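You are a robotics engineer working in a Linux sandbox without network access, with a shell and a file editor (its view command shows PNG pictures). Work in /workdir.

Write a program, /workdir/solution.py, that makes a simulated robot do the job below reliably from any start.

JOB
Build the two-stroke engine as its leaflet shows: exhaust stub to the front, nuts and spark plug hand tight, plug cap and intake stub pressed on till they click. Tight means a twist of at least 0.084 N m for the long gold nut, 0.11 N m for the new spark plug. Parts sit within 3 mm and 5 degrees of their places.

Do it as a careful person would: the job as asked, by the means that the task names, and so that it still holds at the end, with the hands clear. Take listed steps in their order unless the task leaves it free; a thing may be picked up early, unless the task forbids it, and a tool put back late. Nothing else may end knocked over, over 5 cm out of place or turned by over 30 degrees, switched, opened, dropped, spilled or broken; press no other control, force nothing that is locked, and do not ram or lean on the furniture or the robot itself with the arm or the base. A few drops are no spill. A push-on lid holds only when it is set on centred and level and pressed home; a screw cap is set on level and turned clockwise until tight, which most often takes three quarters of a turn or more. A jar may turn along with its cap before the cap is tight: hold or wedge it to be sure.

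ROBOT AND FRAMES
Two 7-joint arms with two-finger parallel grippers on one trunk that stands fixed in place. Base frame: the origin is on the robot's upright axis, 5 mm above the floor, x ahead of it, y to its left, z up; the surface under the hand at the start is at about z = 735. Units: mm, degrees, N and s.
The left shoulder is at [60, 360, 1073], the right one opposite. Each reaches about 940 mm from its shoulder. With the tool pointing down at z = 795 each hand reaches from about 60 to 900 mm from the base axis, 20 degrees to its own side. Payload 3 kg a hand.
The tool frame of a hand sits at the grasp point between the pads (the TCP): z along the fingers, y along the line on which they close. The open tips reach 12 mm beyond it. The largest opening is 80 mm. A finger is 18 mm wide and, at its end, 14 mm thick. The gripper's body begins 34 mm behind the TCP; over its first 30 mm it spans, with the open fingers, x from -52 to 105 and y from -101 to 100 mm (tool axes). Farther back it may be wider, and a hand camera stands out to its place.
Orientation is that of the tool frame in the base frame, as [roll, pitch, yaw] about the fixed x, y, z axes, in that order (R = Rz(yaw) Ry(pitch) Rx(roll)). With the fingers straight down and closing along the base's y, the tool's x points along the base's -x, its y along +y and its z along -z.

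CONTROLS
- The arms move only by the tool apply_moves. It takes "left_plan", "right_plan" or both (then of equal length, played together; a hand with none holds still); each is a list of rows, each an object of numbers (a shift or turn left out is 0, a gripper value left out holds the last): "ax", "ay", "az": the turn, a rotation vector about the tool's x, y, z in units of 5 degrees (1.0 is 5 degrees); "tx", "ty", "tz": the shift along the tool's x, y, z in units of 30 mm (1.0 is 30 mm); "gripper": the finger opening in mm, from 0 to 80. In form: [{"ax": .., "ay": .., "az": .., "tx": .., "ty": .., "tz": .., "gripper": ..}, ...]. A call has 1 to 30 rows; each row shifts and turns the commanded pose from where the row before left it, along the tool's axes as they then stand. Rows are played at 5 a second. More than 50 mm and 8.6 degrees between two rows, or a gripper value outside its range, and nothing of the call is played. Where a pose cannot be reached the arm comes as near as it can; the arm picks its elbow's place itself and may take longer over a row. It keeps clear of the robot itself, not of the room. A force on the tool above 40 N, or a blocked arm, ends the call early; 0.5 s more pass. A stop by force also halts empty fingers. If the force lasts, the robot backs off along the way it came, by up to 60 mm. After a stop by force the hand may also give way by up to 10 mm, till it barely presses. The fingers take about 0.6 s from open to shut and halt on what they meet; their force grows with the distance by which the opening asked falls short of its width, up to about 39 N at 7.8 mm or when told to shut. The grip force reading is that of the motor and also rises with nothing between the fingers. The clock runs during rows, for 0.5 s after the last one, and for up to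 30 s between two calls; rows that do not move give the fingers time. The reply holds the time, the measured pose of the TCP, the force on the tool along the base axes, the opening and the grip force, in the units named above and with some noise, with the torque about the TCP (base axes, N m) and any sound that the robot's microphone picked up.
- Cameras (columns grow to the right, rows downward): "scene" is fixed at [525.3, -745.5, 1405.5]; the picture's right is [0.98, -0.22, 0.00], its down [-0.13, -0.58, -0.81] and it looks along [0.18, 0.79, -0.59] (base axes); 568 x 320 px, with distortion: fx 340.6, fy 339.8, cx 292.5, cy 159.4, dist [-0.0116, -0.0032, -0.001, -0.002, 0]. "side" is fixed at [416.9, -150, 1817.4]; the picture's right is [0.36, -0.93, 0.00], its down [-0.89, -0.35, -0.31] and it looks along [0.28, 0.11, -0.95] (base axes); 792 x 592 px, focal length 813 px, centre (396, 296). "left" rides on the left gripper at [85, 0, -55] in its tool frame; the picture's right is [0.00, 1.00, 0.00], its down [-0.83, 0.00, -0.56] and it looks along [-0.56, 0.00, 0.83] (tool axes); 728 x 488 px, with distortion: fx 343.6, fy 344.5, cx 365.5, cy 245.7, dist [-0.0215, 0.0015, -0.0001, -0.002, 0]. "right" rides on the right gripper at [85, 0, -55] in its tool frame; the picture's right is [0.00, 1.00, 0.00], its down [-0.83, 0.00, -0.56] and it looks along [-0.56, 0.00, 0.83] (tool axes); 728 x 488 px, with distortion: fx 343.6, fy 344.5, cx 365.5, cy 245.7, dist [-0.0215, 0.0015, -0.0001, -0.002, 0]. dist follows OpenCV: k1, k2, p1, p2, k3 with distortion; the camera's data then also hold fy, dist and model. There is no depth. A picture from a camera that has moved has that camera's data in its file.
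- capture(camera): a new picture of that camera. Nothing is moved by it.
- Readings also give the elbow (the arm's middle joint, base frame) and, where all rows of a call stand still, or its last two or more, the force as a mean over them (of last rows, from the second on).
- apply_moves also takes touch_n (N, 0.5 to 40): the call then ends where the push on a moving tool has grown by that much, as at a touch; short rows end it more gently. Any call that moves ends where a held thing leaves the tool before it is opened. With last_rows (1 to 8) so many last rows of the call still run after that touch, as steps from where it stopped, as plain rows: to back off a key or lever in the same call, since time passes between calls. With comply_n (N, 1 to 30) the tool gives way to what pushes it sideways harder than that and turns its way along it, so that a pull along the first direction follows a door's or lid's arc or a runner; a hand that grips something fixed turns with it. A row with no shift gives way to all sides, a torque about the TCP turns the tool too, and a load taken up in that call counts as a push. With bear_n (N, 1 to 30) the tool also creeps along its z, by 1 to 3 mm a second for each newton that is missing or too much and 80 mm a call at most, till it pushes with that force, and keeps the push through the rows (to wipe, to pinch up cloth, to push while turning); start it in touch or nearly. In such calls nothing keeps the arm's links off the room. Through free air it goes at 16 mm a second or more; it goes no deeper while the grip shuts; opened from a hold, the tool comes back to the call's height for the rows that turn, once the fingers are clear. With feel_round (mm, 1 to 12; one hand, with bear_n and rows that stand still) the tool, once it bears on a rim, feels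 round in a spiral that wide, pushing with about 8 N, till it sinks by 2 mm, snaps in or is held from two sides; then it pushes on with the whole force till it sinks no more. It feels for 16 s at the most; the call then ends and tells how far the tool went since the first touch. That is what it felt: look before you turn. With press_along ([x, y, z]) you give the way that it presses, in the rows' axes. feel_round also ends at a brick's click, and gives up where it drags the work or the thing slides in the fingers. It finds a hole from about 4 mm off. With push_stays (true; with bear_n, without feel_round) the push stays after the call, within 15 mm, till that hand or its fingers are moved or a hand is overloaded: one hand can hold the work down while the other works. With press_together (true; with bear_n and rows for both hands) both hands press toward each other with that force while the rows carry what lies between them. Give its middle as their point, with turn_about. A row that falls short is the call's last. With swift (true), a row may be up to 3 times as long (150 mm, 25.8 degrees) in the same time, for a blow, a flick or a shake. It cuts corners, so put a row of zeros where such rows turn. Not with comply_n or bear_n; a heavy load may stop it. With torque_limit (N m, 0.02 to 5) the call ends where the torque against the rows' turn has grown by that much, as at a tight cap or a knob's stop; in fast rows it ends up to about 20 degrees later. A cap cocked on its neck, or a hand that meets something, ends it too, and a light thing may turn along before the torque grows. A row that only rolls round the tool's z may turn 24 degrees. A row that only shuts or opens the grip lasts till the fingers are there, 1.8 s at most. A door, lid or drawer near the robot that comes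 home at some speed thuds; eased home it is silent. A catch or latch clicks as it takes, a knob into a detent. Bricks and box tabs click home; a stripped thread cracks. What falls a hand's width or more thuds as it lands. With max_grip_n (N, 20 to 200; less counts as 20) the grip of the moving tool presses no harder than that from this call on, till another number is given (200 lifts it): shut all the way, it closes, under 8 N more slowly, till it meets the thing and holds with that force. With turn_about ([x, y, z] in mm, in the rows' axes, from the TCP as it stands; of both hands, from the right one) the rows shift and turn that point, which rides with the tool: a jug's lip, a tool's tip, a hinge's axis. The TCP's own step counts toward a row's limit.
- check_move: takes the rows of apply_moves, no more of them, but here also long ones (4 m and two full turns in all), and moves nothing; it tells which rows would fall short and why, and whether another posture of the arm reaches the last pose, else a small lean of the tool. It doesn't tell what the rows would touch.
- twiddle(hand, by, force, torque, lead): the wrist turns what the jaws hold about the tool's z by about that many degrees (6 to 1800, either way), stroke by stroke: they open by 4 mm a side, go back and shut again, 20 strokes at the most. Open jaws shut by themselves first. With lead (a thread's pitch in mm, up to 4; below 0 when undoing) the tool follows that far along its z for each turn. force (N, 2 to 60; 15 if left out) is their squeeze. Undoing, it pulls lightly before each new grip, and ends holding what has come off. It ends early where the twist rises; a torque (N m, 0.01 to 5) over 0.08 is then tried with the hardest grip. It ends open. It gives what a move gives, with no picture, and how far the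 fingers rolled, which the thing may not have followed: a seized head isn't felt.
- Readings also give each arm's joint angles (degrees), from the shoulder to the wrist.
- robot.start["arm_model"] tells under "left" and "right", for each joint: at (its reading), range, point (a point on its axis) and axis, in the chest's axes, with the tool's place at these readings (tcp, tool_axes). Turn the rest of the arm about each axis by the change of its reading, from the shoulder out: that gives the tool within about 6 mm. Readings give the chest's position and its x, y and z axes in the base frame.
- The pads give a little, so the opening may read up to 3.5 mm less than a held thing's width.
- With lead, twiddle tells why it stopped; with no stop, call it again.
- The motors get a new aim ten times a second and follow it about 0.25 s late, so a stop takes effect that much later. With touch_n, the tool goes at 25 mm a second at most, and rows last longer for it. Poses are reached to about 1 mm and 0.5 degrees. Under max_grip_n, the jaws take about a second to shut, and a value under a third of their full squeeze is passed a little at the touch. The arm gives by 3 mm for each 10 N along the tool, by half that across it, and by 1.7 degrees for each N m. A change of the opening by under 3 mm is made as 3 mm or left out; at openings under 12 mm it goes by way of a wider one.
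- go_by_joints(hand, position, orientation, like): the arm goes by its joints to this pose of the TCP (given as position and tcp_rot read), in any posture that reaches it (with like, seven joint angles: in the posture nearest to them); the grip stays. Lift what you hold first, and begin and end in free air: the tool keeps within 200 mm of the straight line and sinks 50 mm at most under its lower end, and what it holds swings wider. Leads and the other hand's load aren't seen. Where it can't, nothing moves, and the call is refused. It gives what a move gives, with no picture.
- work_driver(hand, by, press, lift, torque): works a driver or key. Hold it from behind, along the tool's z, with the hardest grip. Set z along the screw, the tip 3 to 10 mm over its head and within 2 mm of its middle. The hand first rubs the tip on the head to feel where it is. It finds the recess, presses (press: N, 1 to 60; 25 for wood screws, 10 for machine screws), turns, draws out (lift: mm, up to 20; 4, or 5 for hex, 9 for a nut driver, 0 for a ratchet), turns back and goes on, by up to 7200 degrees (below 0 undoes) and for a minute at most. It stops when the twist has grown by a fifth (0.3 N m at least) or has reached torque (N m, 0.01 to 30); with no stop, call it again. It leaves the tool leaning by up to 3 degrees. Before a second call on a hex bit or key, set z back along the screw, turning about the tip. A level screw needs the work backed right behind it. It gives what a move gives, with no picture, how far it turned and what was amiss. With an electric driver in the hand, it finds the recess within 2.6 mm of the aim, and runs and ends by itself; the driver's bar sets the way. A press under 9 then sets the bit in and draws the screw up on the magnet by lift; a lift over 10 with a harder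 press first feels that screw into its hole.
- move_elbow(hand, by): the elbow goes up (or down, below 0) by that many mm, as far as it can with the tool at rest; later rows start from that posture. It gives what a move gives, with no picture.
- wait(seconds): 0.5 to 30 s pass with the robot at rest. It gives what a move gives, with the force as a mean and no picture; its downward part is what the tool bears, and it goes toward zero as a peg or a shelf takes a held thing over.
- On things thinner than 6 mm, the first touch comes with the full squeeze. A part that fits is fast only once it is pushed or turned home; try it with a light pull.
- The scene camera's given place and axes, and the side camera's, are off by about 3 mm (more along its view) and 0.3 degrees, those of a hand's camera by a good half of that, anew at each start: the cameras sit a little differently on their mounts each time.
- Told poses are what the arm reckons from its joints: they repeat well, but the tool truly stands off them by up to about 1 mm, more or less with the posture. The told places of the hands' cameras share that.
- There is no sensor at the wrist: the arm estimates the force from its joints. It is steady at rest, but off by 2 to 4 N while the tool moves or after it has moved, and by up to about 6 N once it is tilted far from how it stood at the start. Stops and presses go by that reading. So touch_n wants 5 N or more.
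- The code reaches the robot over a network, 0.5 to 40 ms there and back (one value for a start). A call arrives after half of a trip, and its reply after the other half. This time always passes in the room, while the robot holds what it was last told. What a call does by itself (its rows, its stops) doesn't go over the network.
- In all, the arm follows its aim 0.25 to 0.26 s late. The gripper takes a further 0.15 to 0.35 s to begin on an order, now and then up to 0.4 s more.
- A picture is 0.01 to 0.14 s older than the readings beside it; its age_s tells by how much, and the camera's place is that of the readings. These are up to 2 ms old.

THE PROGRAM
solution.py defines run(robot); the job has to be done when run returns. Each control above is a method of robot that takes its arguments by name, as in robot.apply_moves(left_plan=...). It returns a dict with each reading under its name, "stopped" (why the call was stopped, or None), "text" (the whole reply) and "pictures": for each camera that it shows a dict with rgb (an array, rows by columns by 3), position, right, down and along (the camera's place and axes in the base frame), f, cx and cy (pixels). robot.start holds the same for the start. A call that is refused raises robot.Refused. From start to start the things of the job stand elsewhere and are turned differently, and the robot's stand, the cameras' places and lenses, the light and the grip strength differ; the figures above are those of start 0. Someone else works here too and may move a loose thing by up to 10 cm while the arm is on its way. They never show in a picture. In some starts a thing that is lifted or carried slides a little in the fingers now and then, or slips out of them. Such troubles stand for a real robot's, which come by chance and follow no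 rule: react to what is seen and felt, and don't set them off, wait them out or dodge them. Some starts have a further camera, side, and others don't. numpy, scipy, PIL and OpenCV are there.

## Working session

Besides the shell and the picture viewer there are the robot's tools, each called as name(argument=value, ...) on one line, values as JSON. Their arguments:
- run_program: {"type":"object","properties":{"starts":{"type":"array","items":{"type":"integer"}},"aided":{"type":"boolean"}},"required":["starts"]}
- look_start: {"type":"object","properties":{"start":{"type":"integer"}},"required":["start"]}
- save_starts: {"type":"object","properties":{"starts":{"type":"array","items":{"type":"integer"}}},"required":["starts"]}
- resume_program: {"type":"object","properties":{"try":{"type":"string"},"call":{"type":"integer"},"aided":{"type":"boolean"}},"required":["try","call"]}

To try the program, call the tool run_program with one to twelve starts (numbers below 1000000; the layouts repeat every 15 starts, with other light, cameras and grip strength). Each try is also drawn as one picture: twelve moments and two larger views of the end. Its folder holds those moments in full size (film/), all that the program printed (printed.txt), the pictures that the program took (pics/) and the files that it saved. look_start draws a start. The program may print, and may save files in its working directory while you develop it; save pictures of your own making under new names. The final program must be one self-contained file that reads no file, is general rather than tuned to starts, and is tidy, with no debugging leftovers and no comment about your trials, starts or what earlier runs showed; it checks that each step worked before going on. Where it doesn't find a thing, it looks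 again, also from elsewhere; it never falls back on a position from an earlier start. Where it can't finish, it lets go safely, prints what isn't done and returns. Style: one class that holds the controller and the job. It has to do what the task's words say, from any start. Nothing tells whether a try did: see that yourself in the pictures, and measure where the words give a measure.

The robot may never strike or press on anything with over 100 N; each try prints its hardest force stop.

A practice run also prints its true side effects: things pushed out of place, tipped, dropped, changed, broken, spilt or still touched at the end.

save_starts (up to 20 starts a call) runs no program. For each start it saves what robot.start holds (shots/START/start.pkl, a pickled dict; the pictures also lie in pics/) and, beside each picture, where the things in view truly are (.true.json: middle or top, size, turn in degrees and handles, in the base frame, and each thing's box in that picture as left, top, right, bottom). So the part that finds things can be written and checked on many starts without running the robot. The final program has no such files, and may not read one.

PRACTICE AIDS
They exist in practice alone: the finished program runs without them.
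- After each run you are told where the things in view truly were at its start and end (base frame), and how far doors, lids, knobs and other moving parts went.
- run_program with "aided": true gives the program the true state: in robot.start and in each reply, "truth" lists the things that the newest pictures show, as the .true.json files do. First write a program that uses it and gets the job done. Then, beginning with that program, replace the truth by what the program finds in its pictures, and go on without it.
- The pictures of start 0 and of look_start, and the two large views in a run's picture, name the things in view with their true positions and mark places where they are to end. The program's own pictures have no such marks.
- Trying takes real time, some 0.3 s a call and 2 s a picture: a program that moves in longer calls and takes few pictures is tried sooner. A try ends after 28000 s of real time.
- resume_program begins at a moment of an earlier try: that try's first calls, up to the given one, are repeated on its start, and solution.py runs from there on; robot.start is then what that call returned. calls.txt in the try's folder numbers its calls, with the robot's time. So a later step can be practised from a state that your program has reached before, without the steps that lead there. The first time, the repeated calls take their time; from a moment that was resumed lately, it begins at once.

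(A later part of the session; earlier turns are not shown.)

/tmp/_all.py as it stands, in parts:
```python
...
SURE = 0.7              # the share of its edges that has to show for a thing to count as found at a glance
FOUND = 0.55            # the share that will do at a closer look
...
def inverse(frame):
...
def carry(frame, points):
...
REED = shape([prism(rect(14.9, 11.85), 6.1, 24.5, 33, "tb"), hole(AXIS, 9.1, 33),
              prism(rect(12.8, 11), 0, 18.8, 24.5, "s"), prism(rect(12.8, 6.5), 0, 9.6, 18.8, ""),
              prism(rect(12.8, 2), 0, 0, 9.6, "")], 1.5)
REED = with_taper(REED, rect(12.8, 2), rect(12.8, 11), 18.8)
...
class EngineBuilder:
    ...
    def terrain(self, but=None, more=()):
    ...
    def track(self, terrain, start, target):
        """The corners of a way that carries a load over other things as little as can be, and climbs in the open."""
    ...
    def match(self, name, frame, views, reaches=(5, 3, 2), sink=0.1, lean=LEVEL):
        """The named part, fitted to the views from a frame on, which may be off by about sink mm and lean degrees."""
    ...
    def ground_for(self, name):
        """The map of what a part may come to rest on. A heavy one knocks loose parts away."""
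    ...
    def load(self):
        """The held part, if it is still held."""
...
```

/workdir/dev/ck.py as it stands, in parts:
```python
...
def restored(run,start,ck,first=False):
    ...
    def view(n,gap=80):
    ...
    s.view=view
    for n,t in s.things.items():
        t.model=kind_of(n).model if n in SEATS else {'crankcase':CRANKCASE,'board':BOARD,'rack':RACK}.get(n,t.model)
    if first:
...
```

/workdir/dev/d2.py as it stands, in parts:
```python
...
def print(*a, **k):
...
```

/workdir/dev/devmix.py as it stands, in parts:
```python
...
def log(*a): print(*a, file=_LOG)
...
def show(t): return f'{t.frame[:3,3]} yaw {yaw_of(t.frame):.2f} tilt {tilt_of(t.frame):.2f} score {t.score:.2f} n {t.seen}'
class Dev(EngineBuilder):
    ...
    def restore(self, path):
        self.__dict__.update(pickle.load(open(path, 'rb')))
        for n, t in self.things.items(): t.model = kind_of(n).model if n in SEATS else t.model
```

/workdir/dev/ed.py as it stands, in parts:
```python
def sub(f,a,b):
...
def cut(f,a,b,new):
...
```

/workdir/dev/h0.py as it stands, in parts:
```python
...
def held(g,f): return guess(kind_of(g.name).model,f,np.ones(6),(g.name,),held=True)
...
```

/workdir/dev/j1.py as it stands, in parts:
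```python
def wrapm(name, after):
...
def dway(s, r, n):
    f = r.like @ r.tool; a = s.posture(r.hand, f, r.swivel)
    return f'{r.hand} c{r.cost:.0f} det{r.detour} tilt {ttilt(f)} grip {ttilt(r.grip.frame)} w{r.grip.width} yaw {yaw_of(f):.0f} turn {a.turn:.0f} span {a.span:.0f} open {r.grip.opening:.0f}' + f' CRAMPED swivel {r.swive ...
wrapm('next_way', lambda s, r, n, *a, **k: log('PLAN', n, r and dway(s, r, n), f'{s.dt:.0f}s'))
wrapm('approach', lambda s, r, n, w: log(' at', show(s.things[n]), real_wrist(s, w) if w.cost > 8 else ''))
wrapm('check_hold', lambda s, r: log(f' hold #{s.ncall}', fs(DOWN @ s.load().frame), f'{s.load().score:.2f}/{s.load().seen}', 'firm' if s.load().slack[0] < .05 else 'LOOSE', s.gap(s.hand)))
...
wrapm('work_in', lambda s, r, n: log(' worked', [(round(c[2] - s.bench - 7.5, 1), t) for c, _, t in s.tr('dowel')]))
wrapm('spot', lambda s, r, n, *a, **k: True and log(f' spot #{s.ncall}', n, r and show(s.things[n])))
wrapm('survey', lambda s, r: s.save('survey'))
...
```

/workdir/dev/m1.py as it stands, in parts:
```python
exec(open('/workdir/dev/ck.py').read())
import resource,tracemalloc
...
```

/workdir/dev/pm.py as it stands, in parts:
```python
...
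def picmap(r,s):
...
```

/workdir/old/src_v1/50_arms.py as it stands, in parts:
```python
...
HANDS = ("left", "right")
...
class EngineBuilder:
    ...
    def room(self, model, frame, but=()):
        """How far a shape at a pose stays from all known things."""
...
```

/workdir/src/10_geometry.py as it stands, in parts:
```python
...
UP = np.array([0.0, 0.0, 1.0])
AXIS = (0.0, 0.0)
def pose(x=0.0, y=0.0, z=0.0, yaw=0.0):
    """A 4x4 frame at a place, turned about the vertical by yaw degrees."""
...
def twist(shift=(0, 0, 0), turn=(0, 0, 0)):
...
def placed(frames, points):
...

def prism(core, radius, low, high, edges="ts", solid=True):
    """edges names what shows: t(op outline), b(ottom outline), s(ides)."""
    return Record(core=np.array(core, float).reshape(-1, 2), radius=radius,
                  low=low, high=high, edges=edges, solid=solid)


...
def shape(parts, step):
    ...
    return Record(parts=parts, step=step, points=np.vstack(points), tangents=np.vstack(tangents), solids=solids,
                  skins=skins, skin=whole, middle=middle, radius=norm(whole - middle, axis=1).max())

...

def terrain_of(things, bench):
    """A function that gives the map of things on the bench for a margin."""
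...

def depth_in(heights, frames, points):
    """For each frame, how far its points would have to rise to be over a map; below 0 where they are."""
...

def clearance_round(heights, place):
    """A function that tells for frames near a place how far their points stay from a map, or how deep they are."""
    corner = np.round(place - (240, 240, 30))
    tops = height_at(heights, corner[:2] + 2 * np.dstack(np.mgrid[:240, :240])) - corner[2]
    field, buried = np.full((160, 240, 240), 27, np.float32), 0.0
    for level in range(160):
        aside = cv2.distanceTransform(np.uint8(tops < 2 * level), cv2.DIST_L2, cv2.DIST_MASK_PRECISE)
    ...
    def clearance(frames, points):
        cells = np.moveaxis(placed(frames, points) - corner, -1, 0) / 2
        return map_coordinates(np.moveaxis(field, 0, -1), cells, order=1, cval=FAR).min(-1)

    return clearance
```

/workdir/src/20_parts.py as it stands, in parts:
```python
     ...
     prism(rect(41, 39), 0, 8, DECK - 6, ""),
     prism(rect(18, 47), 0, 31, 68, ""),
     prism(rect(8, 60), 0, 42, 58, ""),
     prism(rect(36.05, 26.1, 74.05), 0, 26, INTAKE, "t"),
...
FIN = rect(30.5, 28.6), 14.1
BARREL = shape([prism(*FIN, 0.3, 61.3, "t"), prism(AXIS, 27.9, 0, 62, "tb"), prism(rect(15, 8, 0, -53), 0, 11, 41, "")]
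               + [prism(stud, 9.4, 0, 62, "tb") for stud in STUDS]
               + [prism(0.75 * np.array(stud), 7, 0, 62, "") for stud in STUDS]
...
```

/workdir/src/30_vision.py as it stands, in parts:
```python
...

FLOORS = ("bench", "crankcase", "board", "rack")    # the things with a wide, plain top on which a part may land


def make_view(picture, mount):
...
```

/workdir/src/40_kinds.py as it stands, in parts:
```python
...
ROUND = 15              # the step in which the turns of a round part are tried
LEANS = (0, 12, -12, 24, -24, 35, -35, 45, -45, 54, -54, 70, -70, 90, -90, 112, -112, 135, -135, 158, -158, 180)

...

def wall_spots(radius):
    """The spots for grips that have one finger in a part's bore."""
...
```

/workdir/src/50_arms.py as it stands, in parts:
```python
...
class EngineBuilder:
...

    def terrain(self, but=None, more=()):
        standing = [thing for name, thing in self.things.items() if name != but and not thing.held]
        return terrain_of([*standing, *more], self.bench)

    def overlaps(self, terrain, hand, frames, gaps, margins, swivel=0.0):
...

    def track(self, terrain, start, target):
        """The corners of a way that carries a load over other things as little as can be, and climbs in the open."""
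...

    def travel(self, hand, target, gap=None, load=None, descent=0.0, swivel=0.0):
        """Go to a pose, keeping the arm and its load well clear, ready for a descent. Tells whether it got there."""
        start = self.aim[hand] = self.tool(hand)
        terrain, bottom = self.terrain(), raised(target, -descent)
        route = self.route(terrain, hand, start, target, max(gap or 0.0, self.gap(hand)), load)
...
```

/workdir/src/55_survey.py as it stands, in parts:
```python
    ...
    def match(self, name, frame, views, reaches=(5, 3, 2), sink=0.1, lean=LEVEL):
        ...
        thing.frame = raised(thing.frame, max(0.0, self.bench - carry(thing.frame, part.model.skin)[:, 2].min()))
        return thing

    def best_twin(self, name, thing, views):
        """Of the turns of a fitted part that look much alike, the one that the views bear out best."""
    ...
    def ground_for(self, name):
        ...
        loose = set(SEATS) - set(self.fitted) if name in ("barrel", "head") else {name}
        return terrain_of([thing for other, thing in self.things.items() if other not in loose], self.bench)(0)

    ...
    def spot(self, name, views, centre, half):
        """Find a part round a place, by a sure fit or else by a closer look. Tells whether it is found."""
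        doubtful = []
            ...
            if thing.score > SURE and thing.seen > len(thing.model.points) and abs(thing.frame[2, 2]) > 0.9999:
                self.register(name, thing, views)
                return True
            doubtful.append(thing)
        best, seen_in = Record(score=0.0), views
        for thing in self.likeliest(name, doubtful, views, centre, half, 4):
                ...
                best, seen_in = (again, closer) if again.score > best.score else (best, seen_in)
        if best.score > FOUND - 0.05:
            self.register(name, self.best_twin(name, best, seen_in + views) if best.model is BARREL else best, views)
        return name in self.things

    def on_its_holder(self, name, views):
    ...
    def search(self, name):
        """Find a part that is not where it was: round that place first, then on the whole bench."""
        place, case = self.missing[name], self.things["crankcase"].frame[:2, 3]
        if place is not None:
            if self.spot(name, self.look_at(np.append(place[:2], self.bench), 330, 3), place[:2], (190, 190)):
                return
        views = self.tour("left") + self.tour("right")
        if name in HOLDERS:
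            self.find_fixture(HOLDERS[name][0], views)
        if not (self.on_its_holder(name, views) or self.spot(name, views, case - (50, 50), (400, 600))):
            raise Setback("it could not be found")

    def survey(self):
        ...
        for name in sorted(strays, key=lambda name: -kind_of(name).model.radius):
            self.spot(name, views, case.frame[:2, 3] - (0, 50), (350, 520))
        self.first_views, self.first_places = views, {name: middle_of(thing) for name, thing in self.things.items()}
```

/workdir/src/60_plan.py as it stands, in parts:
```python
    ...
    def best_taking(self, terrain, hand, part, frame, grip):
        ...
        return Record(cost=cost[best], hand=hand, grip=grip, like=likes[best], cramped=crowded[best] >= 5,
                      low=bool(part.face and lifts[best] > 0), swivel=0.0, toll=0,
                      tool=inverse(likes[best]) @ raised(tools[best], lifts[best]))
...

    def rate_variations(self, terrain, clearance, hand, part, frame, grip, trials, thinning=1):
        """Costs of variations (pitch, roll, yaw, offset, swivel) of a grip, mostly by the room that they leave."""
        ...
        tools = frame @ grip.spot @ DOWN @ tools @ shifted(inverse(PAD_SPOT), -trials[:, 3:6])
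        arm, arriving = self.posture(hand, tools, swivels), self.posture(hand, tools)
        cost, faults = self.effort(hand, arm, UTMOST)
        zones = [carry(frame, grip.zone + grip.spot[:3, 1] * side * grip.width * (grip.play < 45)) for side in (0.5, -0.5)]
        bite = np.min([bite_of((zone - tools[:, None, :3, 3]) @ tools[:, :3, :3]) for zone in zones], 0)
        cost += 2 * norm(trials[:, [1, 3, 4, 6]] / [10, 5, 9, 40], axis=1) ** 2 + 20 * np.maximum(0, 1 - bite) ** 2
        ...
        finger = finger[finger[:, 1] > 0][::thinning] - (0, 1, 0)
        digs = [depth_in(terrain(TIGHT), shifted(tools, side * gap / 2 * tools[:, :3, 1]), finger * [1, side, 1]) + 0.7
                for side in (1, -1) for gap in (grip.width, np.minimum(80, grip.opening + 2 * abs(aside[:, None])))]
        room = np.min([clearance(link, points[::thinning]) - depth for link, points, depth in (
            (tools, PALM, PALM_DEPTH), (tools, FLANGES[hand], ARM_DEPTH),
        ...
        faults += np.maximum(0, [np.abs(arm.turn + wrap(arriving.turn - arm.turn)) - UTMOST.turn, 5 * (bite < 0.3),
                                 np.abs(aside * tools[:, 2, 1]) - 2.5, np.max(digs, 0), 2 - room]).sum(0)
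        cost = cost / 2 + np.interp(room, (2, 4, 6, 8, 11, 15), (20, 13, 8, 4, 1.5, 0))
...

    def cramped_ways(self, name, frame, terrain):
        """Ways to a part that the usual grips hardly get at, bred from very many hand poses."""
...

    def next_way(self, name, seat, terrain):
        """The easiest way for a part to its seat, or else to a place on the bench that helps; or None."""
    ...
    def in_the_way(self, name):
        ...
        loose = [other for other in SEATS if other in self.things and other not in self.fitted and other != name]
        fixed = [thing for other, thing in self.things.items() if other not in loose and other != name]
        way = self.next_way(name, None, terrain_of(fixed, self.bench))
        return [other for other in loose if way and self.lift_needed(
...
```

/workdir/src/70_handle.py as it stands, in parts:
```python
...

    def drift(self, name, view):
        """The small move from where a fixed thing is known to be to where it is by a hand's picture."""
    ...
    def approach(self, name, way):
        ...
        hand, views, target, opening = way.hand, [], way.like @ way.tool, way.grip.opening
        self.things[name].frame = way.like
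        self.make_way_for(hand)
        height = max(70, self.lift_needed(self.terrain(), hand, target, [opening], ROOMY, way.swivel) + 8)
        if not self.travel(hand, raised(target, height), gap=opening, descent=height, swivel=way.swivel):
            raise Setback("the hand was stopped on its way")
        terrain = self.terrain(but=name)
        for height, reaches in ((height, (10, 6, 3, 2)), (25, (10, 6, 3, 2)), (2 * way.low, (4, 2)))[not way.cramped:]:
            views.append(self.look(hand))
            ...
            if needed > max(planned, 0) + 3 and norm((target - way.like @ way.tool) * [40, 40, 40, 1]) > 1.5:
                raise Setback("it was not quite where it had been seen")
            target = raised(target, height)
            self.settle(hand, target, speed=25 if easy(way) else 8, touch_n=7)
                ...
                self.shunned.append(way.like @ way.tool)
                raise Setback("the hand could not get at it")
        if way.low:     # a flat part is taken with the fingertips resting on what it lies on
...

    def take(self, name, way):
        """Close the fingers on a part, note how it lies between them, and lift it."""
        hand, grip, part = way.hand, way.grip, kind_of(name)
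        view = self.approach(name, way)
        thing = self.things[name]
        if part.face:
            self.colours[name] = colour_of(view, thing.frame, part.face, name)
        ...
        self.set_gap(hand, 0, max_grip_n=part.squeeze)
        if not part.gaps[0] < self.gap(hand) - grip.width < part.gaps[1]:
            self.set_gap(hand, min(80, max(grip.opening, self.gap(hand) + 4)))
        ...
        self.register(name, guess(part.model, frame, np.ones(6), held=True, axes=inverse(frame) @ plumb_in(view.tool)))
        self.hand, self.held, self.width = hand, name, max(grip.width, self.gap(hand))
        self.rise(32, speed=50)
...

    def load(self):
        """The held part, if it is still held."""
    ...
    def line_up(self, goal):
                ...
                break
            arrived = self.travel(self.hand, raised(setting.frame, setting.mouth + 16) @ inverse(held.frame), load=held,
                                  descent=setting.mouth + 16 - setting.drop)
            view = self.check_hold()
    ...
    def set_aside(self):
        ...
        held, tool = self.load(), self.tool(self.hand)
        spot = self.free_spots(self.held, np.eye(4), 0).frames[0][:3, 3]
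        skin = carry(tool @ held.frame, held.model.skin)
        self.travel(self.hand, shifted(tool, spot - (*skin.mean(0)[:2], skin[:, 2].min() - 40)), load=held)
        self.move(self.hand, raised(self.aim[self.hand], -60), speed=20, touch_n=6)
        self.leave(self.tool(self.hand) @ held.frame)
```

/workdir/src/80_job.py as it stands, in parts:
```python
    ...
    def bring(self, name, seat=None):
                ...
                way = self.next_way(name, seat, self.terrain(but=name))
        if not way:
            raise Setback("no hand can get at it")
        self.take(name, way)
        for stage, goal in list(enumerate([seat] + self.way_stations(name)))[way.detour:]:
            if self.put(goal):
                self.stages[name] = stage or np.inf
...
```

```bash
cd /workdir; export OMP_NUM_THREADS=1; cat > dev/slips2.py <<'E'
exec(open('/workdir/dev/f0.py').read())
def real_slips(*runs):
  R=[]
  for r in runs:
    for d in sorted(glob.glob(f'/workdir/runs/{r}_start*')):
      st=d.split('start')[1];cks=sorted(int(f.split('/ck')[1][:-4]) for f in glob.glob(d+'/ck*.pkl'))
      if not cks: continue
      B=inverse(pickle.load(open(f'{d}/ck{cks[0]}.pkl','rb'))['things']['crankcase'].frame);f=None
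      V=lambda t:np.array(t.split(),float)
      for l in open(d+'/log.txt'):
        if m:=re.match(r' at \[(.*?)\]',l): at=V(m[1])
        if m:=re.match(r' LOSE #(\d+) (.*?) \[(.*?)\]',l): last=m
        if 'slipped out' in l and l.startswith('PRINT'):
            f=Record(run=r,st=st,name=last[2],ck=int(last[1]),frm=carry(B,at),at=carry(B,V(last[3])),found=None,plan=None,tilt=None);R.append(f)
        if f and f.found is None and (m:=re.match(r' spot #(\d+) '+f.name+r' \[(.*?)\] yaw (\S+) tilt (\S+)',l)): f.found=carry(B,V(m[2]));f.tilt=float(m[4]);f.world=V(m[2]);f.yaw=float(m[3])
        if f and f.found is not None and not f.plan and l.startswith('PLAN'): f.plan=' '.join(l.split()[len(f.name.split())+1:][:3])
  return R
if __name__=='__main__':
  for f in real_slips(*sys.argv[1:]):
    I=lambda p:None if p is None else p.round().astype(int).tolist()
    print(f.run,f.st,f.name,I(f.frm)[:2],I(f.at),I(f.found),f.tilt and round(f.tilt),f.plan)
E
python3 dev/slips2.py 031 032 034 037
```

```text
031 0 copper [-329, 79] [0, 0, 210] None None None
031 1 dowel 2 [259, -159] [86, -143, 126] [-447, 1, 4] 30 left c1 det0
031 11 nut 1 [219, -123] [87, -124, 126] [103, -94, 7] 90 left c9 det0
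031 11 plug [311, -5] [149, -80, 111] [131, -72, 11] 90 right c15 det2
031 12 reed [-160, -185] [80, -109, 208] [219, -54, 16] 56 right c12 det1
031 14 washer 3 [303, -15] [122, -138, 224] [130, -164, 0] 0.0 left c1 det0
031 14 nut 2 [244, -57] [120, -170, 105] [151, -110, 0] 0.0 right c0 det0
031 14 plug [314, 44] [260, -33, 95] [286, 75, 25] 90 right c19 det2
031 14 reed [26, -122] [82, -68, 143] [103, -106, 13] 72 right c1 det0
031 16 copper [-325, -5] [0, 1, 222] [-80, -128, 0] 0 right c2 det0
031 4 dowel 2 [419, 196] [246, -154, 227] [336, -267, 6] 90 right c11 det0
031 42 nut 4 [343, -124] [341, -124, 95] [326, -131, 21] 90 right c9 det0
031 6 green [-301, 21] [-4, 0, 223] [-46, -164, 0] 0 right c2 det0
032 110 dowel 2 [3, 138] [2, 139, 47] [3, 138, 0] 0.0 left c14 det0
032 110 green [-340, -6] [-340, -6, 95] [-340, -6, 15] 0 left c0 det0
032 110 plug [323, 24] [323, 23, 85] [323, 23, 7] 0 left c1 det0
032 110 reed [0, -160] [27, -152, 147] [98, -130, 34] 180 None 93s
032 115 reed [90, 148] [94, 147, 67] [87, 151, 0] 0 right c16 det1
032 130 barrel [-1, -1] [-2, -33, 275] None None None
032 130 barrel [-1, -1] [-1, -34, 278] None None None
032 130 barrel [-1, -1] [-1, -34, 278] None None None
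034 200 washer 4 [372, -37] [285, -202, 103] [303, -180, 0] 0.0 left c2 det0
034 200 reed [119, -185] [121, -185, 66] [124, -200, 2] 56 right c8 det1
034 201 green [-300, 21] [-300, 21, 95] [-300, 21, 16] 0.0 left c0 det0
034 201 barrel [-13, 120] [19, 129, 168] [0, 119, 0] 0 left c1 det0
034 203 copper [-337, 59] [-259, -10, 95] [-277, 35, 10] 12 left c1 det0
034 203 washer 1 [193, -7] [155, -59, 172] [170, -37, 14] 0.0 left c2 det0
034 206 dowel 2 [-20, 146] [-118, -138, 35] [-120, -136, 1] 0 right c0 det0
034 206 reed [254, 158] [98, 13, 143] [-48, 143, 3] 57 None 27s
034 207 barrel [7, -190] [5, -157, 178] None None None
034 209 cap [371, 89] [371, 89, 81] [371, 89, 15] 0 right c1 det0
037 212 nut 1 [192, -64] [46, -100, 179] [18, -50, 9] 0 None 19s
037 215 barrel [-204, 76] [-174, -50, 95] [-198, -48, 0] 0 left c1 det0
037 215 head [-48, -157] [-80, -130, 196] [-76, -123, 0] 0.0 left c1 det0
```

```bash
cd /workdir; export OMP_NUM_THREADS=1; cat > /tmp/a.py <<'E'
exec(open('/workdir/dev/f0.py').read())
s=restored('037','212',432)
B=inverse(s.things['crankcase'].frame)
T=s.terrain('nut 1')
a=np.array([658.05,-117.72,751.3+17.4+32]);b=carry(inverse(B),(-28,28,230))
print(carry(B,s.track(T,a,b)))
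E
python3 /tmp/a.py; grep -n "#44[89]\|#45[01]" runs/037_start212/log.txt | cut -c1-400
```

```text
[[ 192.03  -64.2    63.74]
 [-240.   -170.     63.72]
 [-240.01 -170.01  229.98]
 [ -28.     28.    230.  ]]
162: hold #448 [ -0.35  -0.58 -17.42] r[ -0.04   0.16 -29.99] 0.90/90 firm 12.5
163:  #450 apply_moves left {} p[588.9, 15.6, 915.8] F[1.8, 0.0, -0.8] gap 0.0/31.5 heard: thud | stopped in row 9 (left hand): the held thing left the tool; the commanded pose is now the measured one
164: LOSE #451 nut 1 [588.9  15.7 915.9] []
```

```bash
cd /workdir; cp -r src old/src_037; cat dev/ed.py; cat > /tmp/e.py <<'E'
exec(open('dev/ed.py').read())
G,P,S,L,H,J,A='src/10_geometry.py','src/20_parts.py','src/55_survey.py','src/60_plan.py','src/70_handle.py','src/80_job.py','src/50_arms.py'
# --- search
sub(S,'''        """Find a part round a place, by a sure fit or else by a closer look. Tells whether it is found."""''',
'''        """The best fit of a part round a place: a sure one, or else the best that closer looks give."""''')
sub(S,'''                self.register(name, thing, views)
                return True
            doubtful.append(thing)
        best, seen_in = Record(score=0.0), views''','''                return thing
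            doubtful.append(thing)
        best, seen_in = NOTHING, views''')
sub(S,'''        if best.score > FOUND - 0.05:
            self.register(name, self.best_twin(name, best, seen_in + views) if best.model is BARREL else best, views)
        return name in self.things
''','''        return self.best_twin(name, best, seen_in + views) if best.model is BARREL else best
''')
sub(S,'''        place, case = self.missing[name], self.things["crankcase"].frame[:2, 3]
        if place is not None:
            if self.spot(name, self.look_at(np.append(place[:2], self.bench), 330, 3), place[:2], (190, 190)):
                return
        views = self.tour("left") + self.tour("right")
        if name in HOLDERS:
            self.find_fixture(HOLDERS[name][0], views)
        if not (self.on_its_holder(name, views) or self.spot(name, views, case - (50, 50), (400, 600))):
            raise Setback("it could not be found")
''','''        place, case, best = self.missing[name], self.things["crankcase"].frame[:2, 3], NOTHING
        if place is not None:
            best = self.spot(name, self.look_at(np.append(place[:2], self.bench), 330, 3), place[:2], (190, 190))
        if best.score < SURE:
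            views = self.tour("left") + self.tour("right")
            if name in HOLDERS:
                self.find_fixture(HOLDERS[name][0], views)
            if self.on_its_holder(name, views):
                return
            best = max(best, self.spot(name, views, case - (50, 50), (400, 600)), key=lambda thing: thing.score)
        if best.score < FOUND - 0.05:
            raise Setback("it could not be found")
        self.register(name, best)
''')
sub(S,'''            self.spot(name, views, case.frame[:2, 3] - (0, 50), (350, 520))
''','''            if (thing := self.spot(name, views, case.frame[:2, 3] - (0, 50), (350, 520))).score > SURE:
                self.register(name, thing, views)
        for name in list(self.missing):
            with suppress(Setback):
                self.search(name)
''')
sub('src/30_vision.py','''on which a part may land
''','''on which a part may land
NOTHING = Record(model=None, score=0.0)
''')
# --- terrain
sub(G,'''def prism(core, radius, low, high, edges="ts", solid=True):
    """edges names what shows: t(op outline), b(ottom outline), s(ides)."""
    return Record(core=np.array(core, float).reshape(-1, 2), radius=radius,
                  low=low, high=high, edges=edges, solid=solid)
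''','''def prism(core, radius, low, high, edges="ts", solid=True, juts=False):
    """edges names what shows: t(op outline), b(ottom outline), s(ides). Under one that juts, a part may lie."""
    return Record(core=np.array(core, float).reshape(-1, 2), radius=radius,
                  low=low, high=high, edges=edges, solid=solid, juts=juts)
''')
sub(G,'''                  skins=skins, skin=whole, middle=middle, radius=norm(whole - middle, axis=1).max())''',
'''                  skins=skins, skin=whole, middle=middle, radius=norm(whole - middle, axis=1).max(),
                  jutting=[part.juts for part in parts if part.solid])''')
cut(G,'def terrain_of(things, bench):','def depth_in(','''def with_margins(heights):
    """A function that gives a map for a margin."""
    @lru_cache(maxsize=None)
    def grown(margin):
        square = round(0.42 * margin)
        return cv2.dilate(cv2.dilate(heights, np.ones((2 * square + 1,) * 2)),
                          cv2.getStructuringElement(cv2.MORPH_CROSS, (3, 3)), iterations=margin - square)

    return grown


def terrain_of(things, bench, overhangs=True):
    """The maps of things on the bench."""
    blocks = [carry(thing.frame, points) for thing in things
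              for points, juts in zip(thing.model.skins, thing.model.jutting) if overhangs or not juts]
    heights = np.full(MAP_SIZE, bench, np.float32)
    for block in sorted(blocks, key=lambda points: points[:, 2].max()):
        cells = np.round(block[:, :2] - MAP_CORNER).astype(np.int32)
        cv2.fillConvexPoly(heights, cv2.convexHull(cells[:, ::-1].copy()), float(block[:, 2].max()))
    return with_margins(heights)


def leaning_terrain(things, bench, lean):
    """The maps of the bench and the things on it, once all of that is leant over by a frame."""
    level = inverse(lean)[2]
    heights = np.float32((bench - level[3] - (MAP_CORNER + np.dstack(np.indices(MAP_SIZE))) @ level[:2]) / level[2])
    for thing in things:
        points = carry(lean @ thing.frame, skin([part for part in thing.model.parts if part.solid], 1))
        np.maximum.at(heights, cells_at(points), np.float32(points[:, 2]))
    return with_margins(heights)


def open_side(things, place):
    """The lean about a place that turns upward the direction in which things leave the most room."""
    rays = np.vstack([carry(thing.frame, thing.model.skin) for thing in things]) - place
    rays = unit(rays[(rays[:, 2] > 5) & (norm(rays, axis=1) < 150)])
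    leans = [twist(place, carry(turn, (tilt, 0, 0))) @ twist(-place) for tilt in range(20, 56, 7) for turn in turns(15)]
    return max(leans, key=lambda lean: angle_between(rays, lean[2, :3]).min(initial=105 - tilt_of(lean)))


def cells_at(points):
    return tuple(np.clip(points[..., i] - MAP_CORNER[i] + 0.5, 0, MAP_SIZE[i] - 1).astype(int) for i in (0, 1))


def height_at(heights, points):
    return heights[cells_at(points)]


''')
sub(G,'''    corner = np.round(place - (240, 240, 30))''','''    corner = np.round(place - (240, 240, 70))''')
sub(G,'''np.full((160, 240, 240), 27, np.float32), 0.0
    for level in range(160):''','''np.full((180, 240, 240), 27, np.float32), 0.0
    for level in range(len(field)):''')
sub(G,'''        cells = np.moveaxis(placed(frames, points) - corner, -1, 0) / 2
''','''        cells = np.moveaxis(placed(frames, points) - corner, -1, 0) / 2
        cells[2] = np.maximum(cells[2], 0)
''')
sub(P,'''     prism(rect(18, 47), 0, 31, 68, ""),
     prism(rect(8, 60), 0, 42, 58, ""),''','''     prism(rect(18, 47), 0, 31, 68, "", juts=True),
     prism(rect(8, 60), 0, 42, 58, "", juts=True),''')
sub(P,'''prism(AXIS, 27.9, 0, 62, "tb"), prism(rect(15, 8, 0, -53), 0, 11, 41, "")]''','''prism(AXIS, 27.9, 0, 62, "tb"),
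                prism(rect(15, 8, 0, -53), 0, 11, 41, "", juts=True)]''')
sub(S,'''        return terrain_of([thing for other, thing in self.things.items() if other not in loose], self.bench)(0)''',
'''        return terrain_of(self.all_but(loose), self.bench, overhangs=False)(0)''')
sub(A,'''    def terrain(self, but=None, more=()):
        standing = [thing for name, thing in self.things.items() if name != but and not thing.held]
        return terrain_of([*standing, *more], self.bench)
''','''    def all_but(self, names):
        return [thing for name, thing in self.things.items() if name not in names and not thing.held]

    def terrain(self, but=None, more=()):
        return terrain_of([*self.all_but([but]), *more], self.bench)
''')
sub(A,'''    def track(self,''','''    def way_out(self, hand, frame, gap, least, out=UP, swivel=0.0):
        """How far the tool has to back out from a pose, in a direction, to be out of all tight places."""
        lengths = np.arange(least, least + 300, 3)
        lifts = self.lift_needed(self.terrain(), hand, shifted(frame, np.outer(lengths, out)), [gap], ROOMY, swivel)
        return lengths[np.argmax(lifts < -8)]

    def track(self,''')
sub(A,'''    def travel(self, hand, target, gap=None, load=None, descent=0.0, swivel=0.0):
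        """Go to a pose, keeping the arm and its load well clear, ready for a descent. Tells whether it got there."""
        start = self.aim[hand] = self.tool(hand)
        terrain, bottom = self.terrain(), raised(target, -descent)''','''    def travel(self, hand, target, gap=None, load=None, descent=(0, 0, 0), swivel=0.0):
        """Go to a pose, keeping the arm and its load well clear, ready for a descent. Tells whether it got there."""
        start = self.aim[hand] = self.tool(hand)
        terrain, bottom = self.terrain(), shifted(target, descent)''')
# --- planning
sub(L,'''low=bool(part.face and lifts[best] > 0), swivel=0.0, toll=0,''','''low=bool(part.face and lifts[best] > 0), swivel=0.0, toll=0, out=UP,''')
sub(L,'''    def rate_variations(self, terrain, clearance, hand, part, frame, grip, trials, thinning=1):''','''    def rate_variations(self, site, hand, part, frame, grip, trials, thinning=1):''')
sub(L,'''self.posture(hand, tools, swivels), self.posture(hand, tools)
''','''self.posture(hand, tools, swivels), self.posture(hand, shifted(tools, 70 * site.out * (1 - UP)))
''')
sub(L,'''        zones = [carry(frame, grip.zone + grip.spot[:3, 1] * side * grip.width * (grip.play < 45)) for side in (0.5, -0.5)]
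''','''        across = grip.spot[:3, 1] * grip.width / 2 * (grip.play < 45)
        zones = carry(frame, grip.zone + across), carry(frame, grip.zone - across)
''')
sub(L,'''        digs = [depth_in(terrain(TIGHT), shifted(tools, side * gap / 2 * tools[:, :3, 1]), finger * [1, side, 1]) + 0.7
''','''        leaning = site.lean @ tools
        digs = [depth_in(site.heights, shifted(leaning, side * gap / 2 * leaning[:, :3, 1]), finger * [1, side, 1])
''')
sub(L,'''[clearance(link, points[::thinning]) - depth''','''[site.clearance(site.lean @ link, points[::thinning]) - depth''')
sub(L,'''                                 np.abs(aside * tools[:, 2, 1]) - 2.5, np.max(digs, 0), 2 - room]).sum(0)''',
'''                                 arriving.span - UTMOST.reach - 3, np.abs(aside * tools[:, 2, 1]) - 2.5,
                                 np.max(digs, 0) + 0.7, 2 - room]).sum(0)''')
cut(L,'    def cramped_ways(','    def next_way(','''    def bred_ways(self, site, part, likes, holds):
        """Ways to a part at a site that the usual grips hardly get at, bred from very many hand poses."""
        for hand, like, grip in product(HANDS, likes, holds):
            limits = np.array([70 if grip.risk == BLIND else 18 if part.model is BARREL else 60 if like[2, 2] > 0.9
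                               else 180, 25 if part.model.radius < 35 else 8, grip.play,
                               6, 33 if part.model.radius < 15 and grip.play > 45 else 2, 5, 80])
            rate = partial(self.rate_variations, site, hand, part, like, grip)
            cost, (pitch, roll, yaw, *offset, swivel) = best_bred(rate, limits, self.chance)
            opening = min(80, grip.opening + 2 * abs(offset[1]))
            like, spot = (like @ pose(yaw=yaw), grip.spot) if grip.play > 45 else (like, grip.spot @ pose(yaw=yaw))
            varied = grip_at(grip.width, grip.zone, spot, opening, 0.0, pitch, roll, offset, grip.risk)
            if cost + 5 < NO_WAY:
                yield Record(cost=cost + 5 + grip.cost, hand=hand, grip=varied, like=like, cramped=True, out=site.out,
                             low=bool(part.face and like[2, 2] > 0.9), swivel=swivel, toll=0, tool=varied.taking)

    def cramped_ways(self, name, frame, terrain):
        part, site = kind_of(name), site_round(terrain, frame[:3, 3], np.eye(4))
        likes = frame @ part.half_turns
        likes = likes[likes[:, 2, 2] > likes[:, 2, 2].max() - 1]
        return list(self.bred_ways(site, part, likes, [grip for grip in part.grips if grip.plain]))

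    def last_resort(self, name):
        """A way to catch hold of a part anyhow, from above or else from its most open side; or None."""
        part, frame, others = kind_of(name), self.things[name].frame, self.all_but([name])
        middle, ways = middle_of(self.things[name]), []
        for lean in np.eye(4), open_side(others, middle):
            if all(way.cost > BLIND + 15 for way in ways):
                site = site_round(leaning_terrain(others, self.bench, lean), middle, lean)
                ways += self.bred_ways(site, part, [frame], blind_grips(part.model, frame))
        return min(ways, key=cost_of, default=None)

''')
sub(L,'''        fixed = [thing for other, thing in self.things.items() if other not in loose and other != name]
        way = self.next_way(name, None, terrain_of(fixed, self.bench))''','''        way = self.next_way(name, None, terrain_of(self.all_but([name, *loose]), self.bench))''')
sub(G,'''def clearance_round(heights, place):
    """A function that tells for frames near a place how far their points stay from a map, or how deep they are."""''',
'''def site_round(terrain, place, lean):
    """A leaning terrain near a place. Its clearance tells how far points in frames stay from it, or how deep they are."""''')
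sub(G,'tops = height_at(heights, corner','tops = height_at(terrain(0), corner')
sub(G,'''
    return clearance
''','''
    return Record(heights=terrain(TIGHT), clearance=clearance, lean=lean, out=lean[2, :3])
''')
K='src/40_kinds.py'
sub(K,'''LEANS = (''','''BLIND = 10              # the risk of a grip in which a part may turn anyhow
LEANS = (''')
sub(K,'''def wall_spots(''','''def blind_grips(model, frame):
    """Grips across the middle of a part, however it lies, from all sides."""
    for spot in inverse(frame) @ shifted(turns(60), carry(frame, model.middle)):
        points = carry(inverse(spot), model.skin)
        opening = 2 * np.abs(placed(np.array([pose(yaw=yaw) for yaw in (-30, 0, 30)]), points)[..., 1]).max() + 7
        zone = np.outer(np.linspace(-1, 1, 21) * max(1, np.ptp(points[:, 2]) / 4), UP)
        if opening <= 80:
            yield grip_at(10, carry(spot, zone), spot, opening, 30, risk=BLIND)


def wall_spots(''')
# --- handling
sub(H,'''        self.things[name].frame = way.like
        self.make_way_for(hand)
        height = max(70, self.lift_needed(self.terrain(), hand, target, [opening], ROOMY, way.swivel) + 8)
        if not self.travel(hand, raised(target, height), gap=opening, descent=height, swivel=way.swivel):
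''','''        self.things[name].frame, self.hand = way.like, hand
        self.make_way_for(hand)
        back = self.way_out(hand, target, opening, 70, way.out, way.swivel)
        if not self.travel(hand, shifted(target, back * way.out), opening, descent=-back * way.out, swivel=way.swivel):
''')
sub(H,'''for height, reaches in ((height, (10, 6, 3, 2)),''','''for back, reaches in ((back, (10, 6, 3, 2)),''')
sub(H,'''                raise Setback("it was not quite where it had been seen")
            target = raised(target, height)''','''                self.doubt(name, "it was not quite where it had been seen")
            target = shifted(target, back * way.out)''')
sub(H,'''                raise Setback("the hand could not get at it")''','''                self.doubt(name, "the hand could not get at it")''')
sub(H,'''    def drift(self,''','''    def doubt(self, name, reason):
        """Give up a try at a part, and seek it anew if the last pictures hardly showed it."""
        if name not in self.fitted and self.things[name].score < FOUND:
            self.lose(name, self.things[name].frame[:3, 3], reason)
        raise Setback(reason)

    def drift(self,''')
sub(H,'''    def take(self, name, way):
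        """Close the fingers on a part, note how it lies between them, and lift it."""''','''    def grasp(self, name, way):
        """Close the fingers on a part and note how it lies between them."""''')
sub(H,'''        if not part.gaps[0] < self.gap(hand) - grip.width < part.gaps[1]:''','''        least, most = (-5, grip.opening) if grip.risk == BLIND else part.gaps
        if not least < self.gap(hand) - grip.width < most:''')
cut(H,'        self.hand, self.held, self.width = hand, name, max(','    def load(','''        self.held, self.width = name, max(grip.width, self.gap(hand))

    def take(self, name, way):
        """Grasp a part and lift it out. The hand backs out the way it came, also without the part."""
        try:
            self.grasp(name, way)
        finally:
            self.rise(32 / way.out[2], 50, way.out)
        self.check_hold()
        self.shunned.pop()

    def rise(self, least, speed=80, out=UP):
        """Lift the working hand in a straight line, out of all tight places."""
        back = self.way_out(self.hand, self.aim[self.hand], self.gap(self.hand), least, out)
        self.move(self.hand, shifted(self.aim[self.hand], back * out), speed=speed, rest=1)

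''')
sub(H,'''            arrived = self.travel(self.hand, raised(setting.frame, setting.mouth + 16) @ inverse(held.frame), load=held,
                                  descent=setting.mouth + 16 - setting.drop)''','''            arrived = self.travel(self.hand, raised(setting.frame, setting.mouth + 16) @ inverse(held.frame), load=held,
                                  descent=(setting.drop - setting.mouth - 16) * UP)''')
sub(H,'''        spot = self.free_spots(self.held, np.eye(4), 0).frames[0][:3, 3]
        skin = carry(tool @ held.frame, held.model.skin)
        self.travel(self.hand, shifted(tool, spot - (*skin.mean(0)[:2], skin[:, 2].min() - 40)), load=held)
''','''        points, spots = carry(tool @ held.frame, held.model.skin), self.free_spots(self.held, turns(30), 0).frames
        tools = spots @ shifted(tool, -np.append(points.mean(0)[:2], points[:, 2].min()))
        cost, excess = self.effort(self.hand, self.posture(self.hand, tools), UTMOST)
        cost += 5 * excess + np.maximum(0, self.lift_needed(self.terrain(), self.hand, tools, [self.width + 8], ROOMY))
        self.travel(self.hand, raised(tools[cost.argmin()], 40), load=held)
''')
sub(J,'''        if not way:
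            raise Setback("no hand can get at it")
        self.take(name, way)
        for stage, goal in list(enumerate([seat] + self.way_stations(name)))[way.detour:]:
''','''        goals = list(enumerate([seat] + self.way_stations(name)))[way.detour:] if way else []
        if not (way := way or self.last_resort(name)):
            raise Setback("no hand can get at it")
        self.take(name, way)
        for stage, goal in goals:
''')
sub(J,'''        self.approach(name, way)
        self.hand = way.hand
''','''        self.approach(name, way)
''')
D='dev/devmix.py'
sub(D,"n, r and show(s.things[n])))","n, r.model is not None and show(r)))")
sub(D,"det{r.detour}","det{getattr(r,\"detour\",9)}")
sub(D,"wrapm('approach'","wrapm('last_resort', lambda s, r, n: log('PLAN', n, r and dway(s, r, n), 'LAST', r and r.out, f'{s.dt:.0f}s'))\nwrapm('approach'")
sub(D,"t.model = kind_of(n).model if n in SEATS else t.model","t.model = kind_of(n).model if n in SEATS else CRANKCASE if n == 'crankcase' else FIXTURES[n][0]")
sub('dev/ck.py',"'rack':RACK}","'rack':RACK,'leaflet':LEAFLET}")
E
python3 /tmp/e.py; cat dev/lib.py; cat dev/p2.py
```

```text
def sub(f,a,b):
    f='/workdir/'+f;s=open(f).read(); assert a in s,(f,a); open(f,'w').write(s.replace(a,b,1))
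def cut(f,a,b,new):
    f='/workdir/'+f;s=open(f).read(); i=s.index(a); j=s.index(b,i) if b else len(s); open(f,'w').write(s[:i]+new+s[j:])
import glob,json,sys,os,pickle
_src=''.join(open(f).read() for f in sorted(glob.glob('/workdir/src/*.py')))
open('/tmp/_all.py','w').write(_src)
exec(compile(_src,'/tmp/_all.py','exec'))
np.set_printoptions(precision=2,suppress=True,linewidth=180)
CAM_IN_TOOL=np.array([[0,-0.828,-0.5607,85],[1,0,0,0],[0,-0.5607,0.828,-55],[0,0,0,1.]])
def new_mount(): return guess(None,np.eye(4),[2,2,3,.25,.25,.25])
def loadview(path,mounts,gap=80):
    p=json.load(open(path.replace('.png','.json')));p['rgb']=cv2.imread(path)[:,:,::-1].copy()
    key=(path.split('/pics')[0],path.split('_')[-1][:-4])
    v=make_view(p,mounts.setdefault(key,new_mount()));v.path=path
    if key[1] in('left','right'):
        v.tool=v.told@inverse(CAM_IN_TOOL); v.blockers.append(('fingers',fingers_at(gap),v.tool))
    return v
def draw(view,things,sc=3,pad=25,reach=2,maxw=900):
    ms=[m for t in things if (m:=find_edges(view,t,reach))]
    if not ms: return np.zeros((10,10,3),np.uint8)
    px=np.vstack([m.pixels for m in ms]);H,W=view.rgb.shape[:2]
    x0,y0=np.maximum(px.min(0)-pad,0).astype(int);x1,y1=np.minimum(px.max(0)+pad,[W,H]).astype(int)
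    sc=min(sc,maxw/max(x1-x0,y1-y0))
    im=cv2.resize(view.rgb[y0:y1,x0:x1,::-1],None,fx=sc,fy=sc,interpolation=cv2.INTER_CUBIC)
    im=(255*(im/255.)**0.75).astype(np.uint8)
    for m in ms:
        ok=np.abs(edge_terms(m,0.8)[0])<0.8
        for p,o in zip(m.pixels,ok):
            cv2.circle(im,tuple(np.round((((p-[x0,y0]+.5)*sc-.5)*8)).astype(int)),9,(0,255,0) if o else (255,0,255),-1,cv2.LINE_AA,3)
    return im[::-1,::-1].copy()
def montage(name,ims,cols=3):
    rows=[]
    for k in range(0,len(ims),cols):
        r=ims[k:k+cols];H=max(m.shape[0] for m in r)
        rows.append(np.hstack([np.pad(m,((0,H-m.shape[0]),(0,4),(0,0))) for m in r]))
    W=max(r.shape[1] for r in rows)
    cv2.imwrite(f'/workdir/view/{name}.png',np.vstack([np.pad(r,((0,4),(0,W-r.shape[1]),(0,0))) for r in rows]))
def show(t): return f'{t.frame[:3,3]} yaw {yaw_of(t.frame):.2f} tilt {tilt_of(t.frame):.2f} score {t.score:.2f} n {t.seen}'
def fitdims(build,dims,free,thing,views,reaches=(3,2,2),mounts=(),others=()):
    """joint refinement of the pose and of the free dimensions"""
    for reach in reaches:
      for it in range(3):
        thing.model=build(Record(**dims))
        fit([thing]+list(others),views,(reach,),mounts)
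        n=len(free)+6;A=np.diag(np.r_[1/thing.slack**2,np.ones(len(free))*0.3]);b=np.zeros(n)
        alts=[build(Record(**{**dims,k:dims[k]+1e-4})) for k in free]
        for v in views:
            m=find_edges(v,thing,reach)
            if not m: continue
            miss,w,J,_=edge_terms(m,max(0.8,reach*0.4))
            eye=inverse(inverse(camera_of(v))@frame_in(v,thing))[:3,3]
            P=edges_from(thing.model,eye)[0]
            idx=np.argmin(((m.points[:,None]-P[None])**2).sum(2),1)
            D=[]
            for a in alts:
                Q=edges_from(a,eye)[0]
                D.append(((Q-P)[idx]*J[:,:3]).sum(1)/1e-4 if Q.shape==P.shape else 0*miss)
            J=np.c_[J,np.array(D).T];A+=(J.T*w*4)@J;b+=(J.T*w*4)@miss
        s=np.linalg.solve(A,b);thing.frame=thing.frame@twist(s[:3],s[3:6])
        for k,d in zip(free,s[6:]): dims[k]+=float(d)
    thing.model=build(Record(**dims));fit([thing]+list(others),views,(2,),mounts)
    print({k:round(float(dims[k]),2) for k in free}); print(show(thing))
import time
def rundir(i): return f'/workdir/runs/013_start{i}' if i<12 else f'/workdir/runs/014_start{i}'
def picture(path):
    p=json.load(open(path.replace('.png','.json')));p['rgb']=cv2.imread(path)[:,:,::-1].copy();return p
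def offline(i):
    s=EngineBuilder(Record(start=pickle.load(open(f'/workdir/shots/{i}/start.pkl','rb'))));s.read_start()
    s.tour=lambda h:[s.look(h,picture(f)) for f in sorted(glob.glob(rundir(i)+f'/pics/*_{h}.png'))[1:]]
    s.truth=json.load(open(rundir(i)+'/truth.json'))
    return s
def calibrated(i):
    s=offline(i);things,s.mounts,sw=pickle.load(open(f'/tmp/cal{i}.pkl','rb'));s.things=things;s.bench=things['crankcase'].frame[2,3]
    V=[s.look(h,s.robot.start['pictures'][h]) for h in HANDS]+s.tour('left')+s.tour('right')
    for v,w in zip(V,sw): v.sway=w
    return s,V
exec(open('/workdir/dev/lib.py').read())
def desc(s,w):
    f=w.like@w.tool;a=s.posture(w.hand,f,w.swivel);T=s.terrain(s.cur)
    m=[max([m for m in range(14) if s.overlaps(T,w.hand,f,[w.grip.opening],(1,m,m),w.swivel)[k]<0.01],default=-1) for k in (1,2)]
    d=inverse(w.grip.frame)@w.grip.taking
    return f'{w.hand[0].upper()} c{w.cost:.0f} tilt{180-tilt_of(f):.0f} m{m} turn{a.turn:.0f} swivel{w.swivel:.0f} q5={a.roll:.0f} bend{a.bend:.0f} span{a.span:.0f} w{w.grip.width} open{w.grip.opening:.0f} roll{np.degrees(f[2,1]):.0f} bite{bite_of(carry(inverse(w.tool),w.grip.zone)):.1f}'
class F(EngineBuilder):
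    def take(s,n,w):
        s.cur=n;s.w=w
        if w.cost>6: s.out+=f'\n    {n} {desc(s,w)} {time.time()-s.t0:.0f}s'
    def put(s,g):
        b=s.best_setting(s.terrain(s.cur),s.w.hand,g,s.w.grip.frame,s.w.grip.width)
        s.things[s.cur].frame=b.frame
        if not g.base: s.out+=f' {s.cur}->bench tilt {tilt_of(b.frame):.0f}'
        return True
    def confirm(s,n): return 0
    def work_in(s,n): pass
    def screw_down(s,n):
        s.things[n].frame=raised(s.things[n].frame,-6)
        if not s.plan(n,s.things[n].frame,grips=kind_of(n).grips[:1]): s.out+=f' [{n} NO SCREW]'
    def persist(s,step,n,tries=1):
        try: step(n)
        except Setback as e: s.out+=f'\n    [{n} {e}]';s.things[n].frame=s.seat_of(n).frames[0]
for i in map(int,sys.argv[1:]):
    s=offline(i);s.__class__=F;s.things,s.mounts,s.bench=pickle.load(open(f'/workdir/dev/world{i}.pkl','rb'));s.t0=time.time();s.out=f'{i}:'
    if 'dowel 2' not in s.things: s.register('dowel 2',guess(DOWEL,pose(568,37,s.bench+5.3,113)@twist(turn=(90,0,0))@pose(z=-7.5),[1]*6))
    s.things['reed'].model=REED;s.clear_the_engine()
    for n in SEATS: s.install(n)
    print(s.out,f'| {time.time()-s.t0:.0f}s',flush=True)Traceback (most recent call last):
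  File "/tmp/e.py", line 298, in <module>
    sub(D,"n, r and show(s.things[n])))","n, r.model is not None and show(r)))")
    ~~~^^^^^^^^^^^^^^^^^^^^^^^^^^^^^^^^^^^^^^^^^^^^^^^^^^^^^^^^^^^^^^^^^^^^^^^^^
  File "<string>", line 2, in sub
AssertionError: ('/workdir/dev/devmix.py', 'n, r and show(s.things[n])))')
```

```bash
cd /workdir; cat > /tmp/e.py <<'E'
exec(open('dev/ed.py').read())
D='dev/devmix.py'
sub(D,"r and show(s.things[n])))","r.model is not None and show(r)))") if "r and show(s.things[n])))" in open(D).read() else print([l for l in open(D) if 'spot' in l])
E
python3 /tmp/e.py; grep -n "spot" dev/devmix.py dev/j1.py
```

```text
[]
dev/j1.py:23:wrapm('spot', lambda s, r, n, *a, **k: True and log(f' spot #{s.ncall}', n, r and show(s.things[n])))
```

```bash
cd /workdir; cat > /tmp/e.py <<'E'
exec(open('dev/ed.py').read())
D='dev/j1.py'
sub(D,"r and show(s.things[n])))","r.model is not None and show(r)))")
sub(D,"det{r.detour}","det{getattr(r,\"detour\",9)}")
sub(D,"wrapm('approach'","wrapm('last_resort', lambda s, r, n: log('PLAN', n, r and dway(s, r, n), 'LAST', r and r.out, f'{s.dt:.0f}s'))\nwrapm('approach'")
sub('dev/devmix.py',"t.model = kind_of(n).model if n in SEATS else t.model","t.model = kind_of(n).model if n in SEATS else CRANKCASE if n == 'crankcase' else FIXTURES[n][0]")
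sub('dev/ck.py',"'rack':RACK}","'rack':RACK,'leaflet':LEAFLET}")
sub('dev/p2.py',"s.things['reed'].model=REED;","\n    for n,t in s.things.items(): t.model=kind_of(n).model if n in SEATS else CRANKCASE if n=='crankcase' else FIXTURES[n][0]\n    ")
E
python3 /tmp/e.py; export OMP_NUM_THREADS=1; cat > dev/y1.py <<'E'
exec(open('/workdir/dev/f0.py').read())
exec(open('/workdir/dev/slips2.py').read().split("if __name__")[0])
def dw(s,w):
    if not w: return None
    f=w.like@w.tool;a=s.posture(w.hand,f,w.swivel);B=inverse(s.things['crankcase'].frame)
    return f'{w.hand} c{w.cost:.0f} tilt{180-tilt_of(f):.0f} z{(B@f)[:3,2]} x{(B@f)[:3,0]} out{B[:3,:3]@w.out} turn{a.turn:.0f} sw{w.swivel:.0f} span{a.span:.0f} open{w.grip.opening:.0f} back{s.way_out(w.hand,f,w.grip.opening,70,w.out,w.swivel)}'
if len(sys.argv)==1:
  for f in real_slips('032','034','037'):
    if f.plan and 'None' in f.plan:
        s=restored(f.run,f.st,f.ck);s.shunned=[];P=kind_of(f.name)
        V=[s.view(c) for c in sorted(picmap(f.run,f.st)[0]) if c>f.ck][:5]
        c=[raised(fr,depth_in(s.ground_for(f.name),fr,P.model.skin)) for r in P.rests for fr in shifted(r,(*f.world[:2],0)) if abs(tilt_of(fr)-f.tilt)<5]
        t=max((s.match(f.name,fr,V) for fr in c),key=merit_of);s.register(f.name,t);t0=time.time()
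        print(f.st,f.name,show(t),dw(s,s.last_resort(f.name)),round(time.time()-t0),flush=True)
E
python3 dev/y1.py
```

```text
110 reed [534.99  81.43 778.07] yaw 113.05 tilt 180.00 score 0.81 n 682 right c15 tilt2 z[-0.03  0.03 -1.  ] x[ 0.74 -0.67 -0.04] out[-0. -0.  1.] turn-36 sw-0 span562 open57 back70 48Traceback (most recent call last):
  File "/workdir/dev/y1.py", line 10, in <module>
    s=restored(f.run,f.st,f.ck);s.shunned=[];P=kind_of(f.name)
  File "<string>", line 5, in restored
FileNotFoundError: [Errno 2] No such file or directory: '/workdir/runs/034_start206/ck730.pkl'
```

```bash
cd /workdir; export OMP_NUM_THREADS=1; ls runs/034_start206/ck7*; sed -i "s/s=restored(f.run,f.st,f.ck);/f.ck=min(k for k in (int(g.split('\/ck')[1][:-4]) for g in glob.glob(f'runs\/{f.run}_start{f.st}\/ck*')) if k>=f.ck);s=restored(f.run,f.st,f.ck);/; s/real_slips('032',/real_slips(/" dev/y1.py; python3 dev/y1.py
```

```text
runs/034_start206/ck714.pkl
runs/034_start206/ck737.pkl
206 reed [ 831.22 -166.24  747.32] yaw 39.03 tilt 56.50 score 0.80 n 967 None 51
212 nut 1 [631.23  54.75 745.15] yaw -2.55 tilt 0.00 score 0.83 n 559 None 42
```

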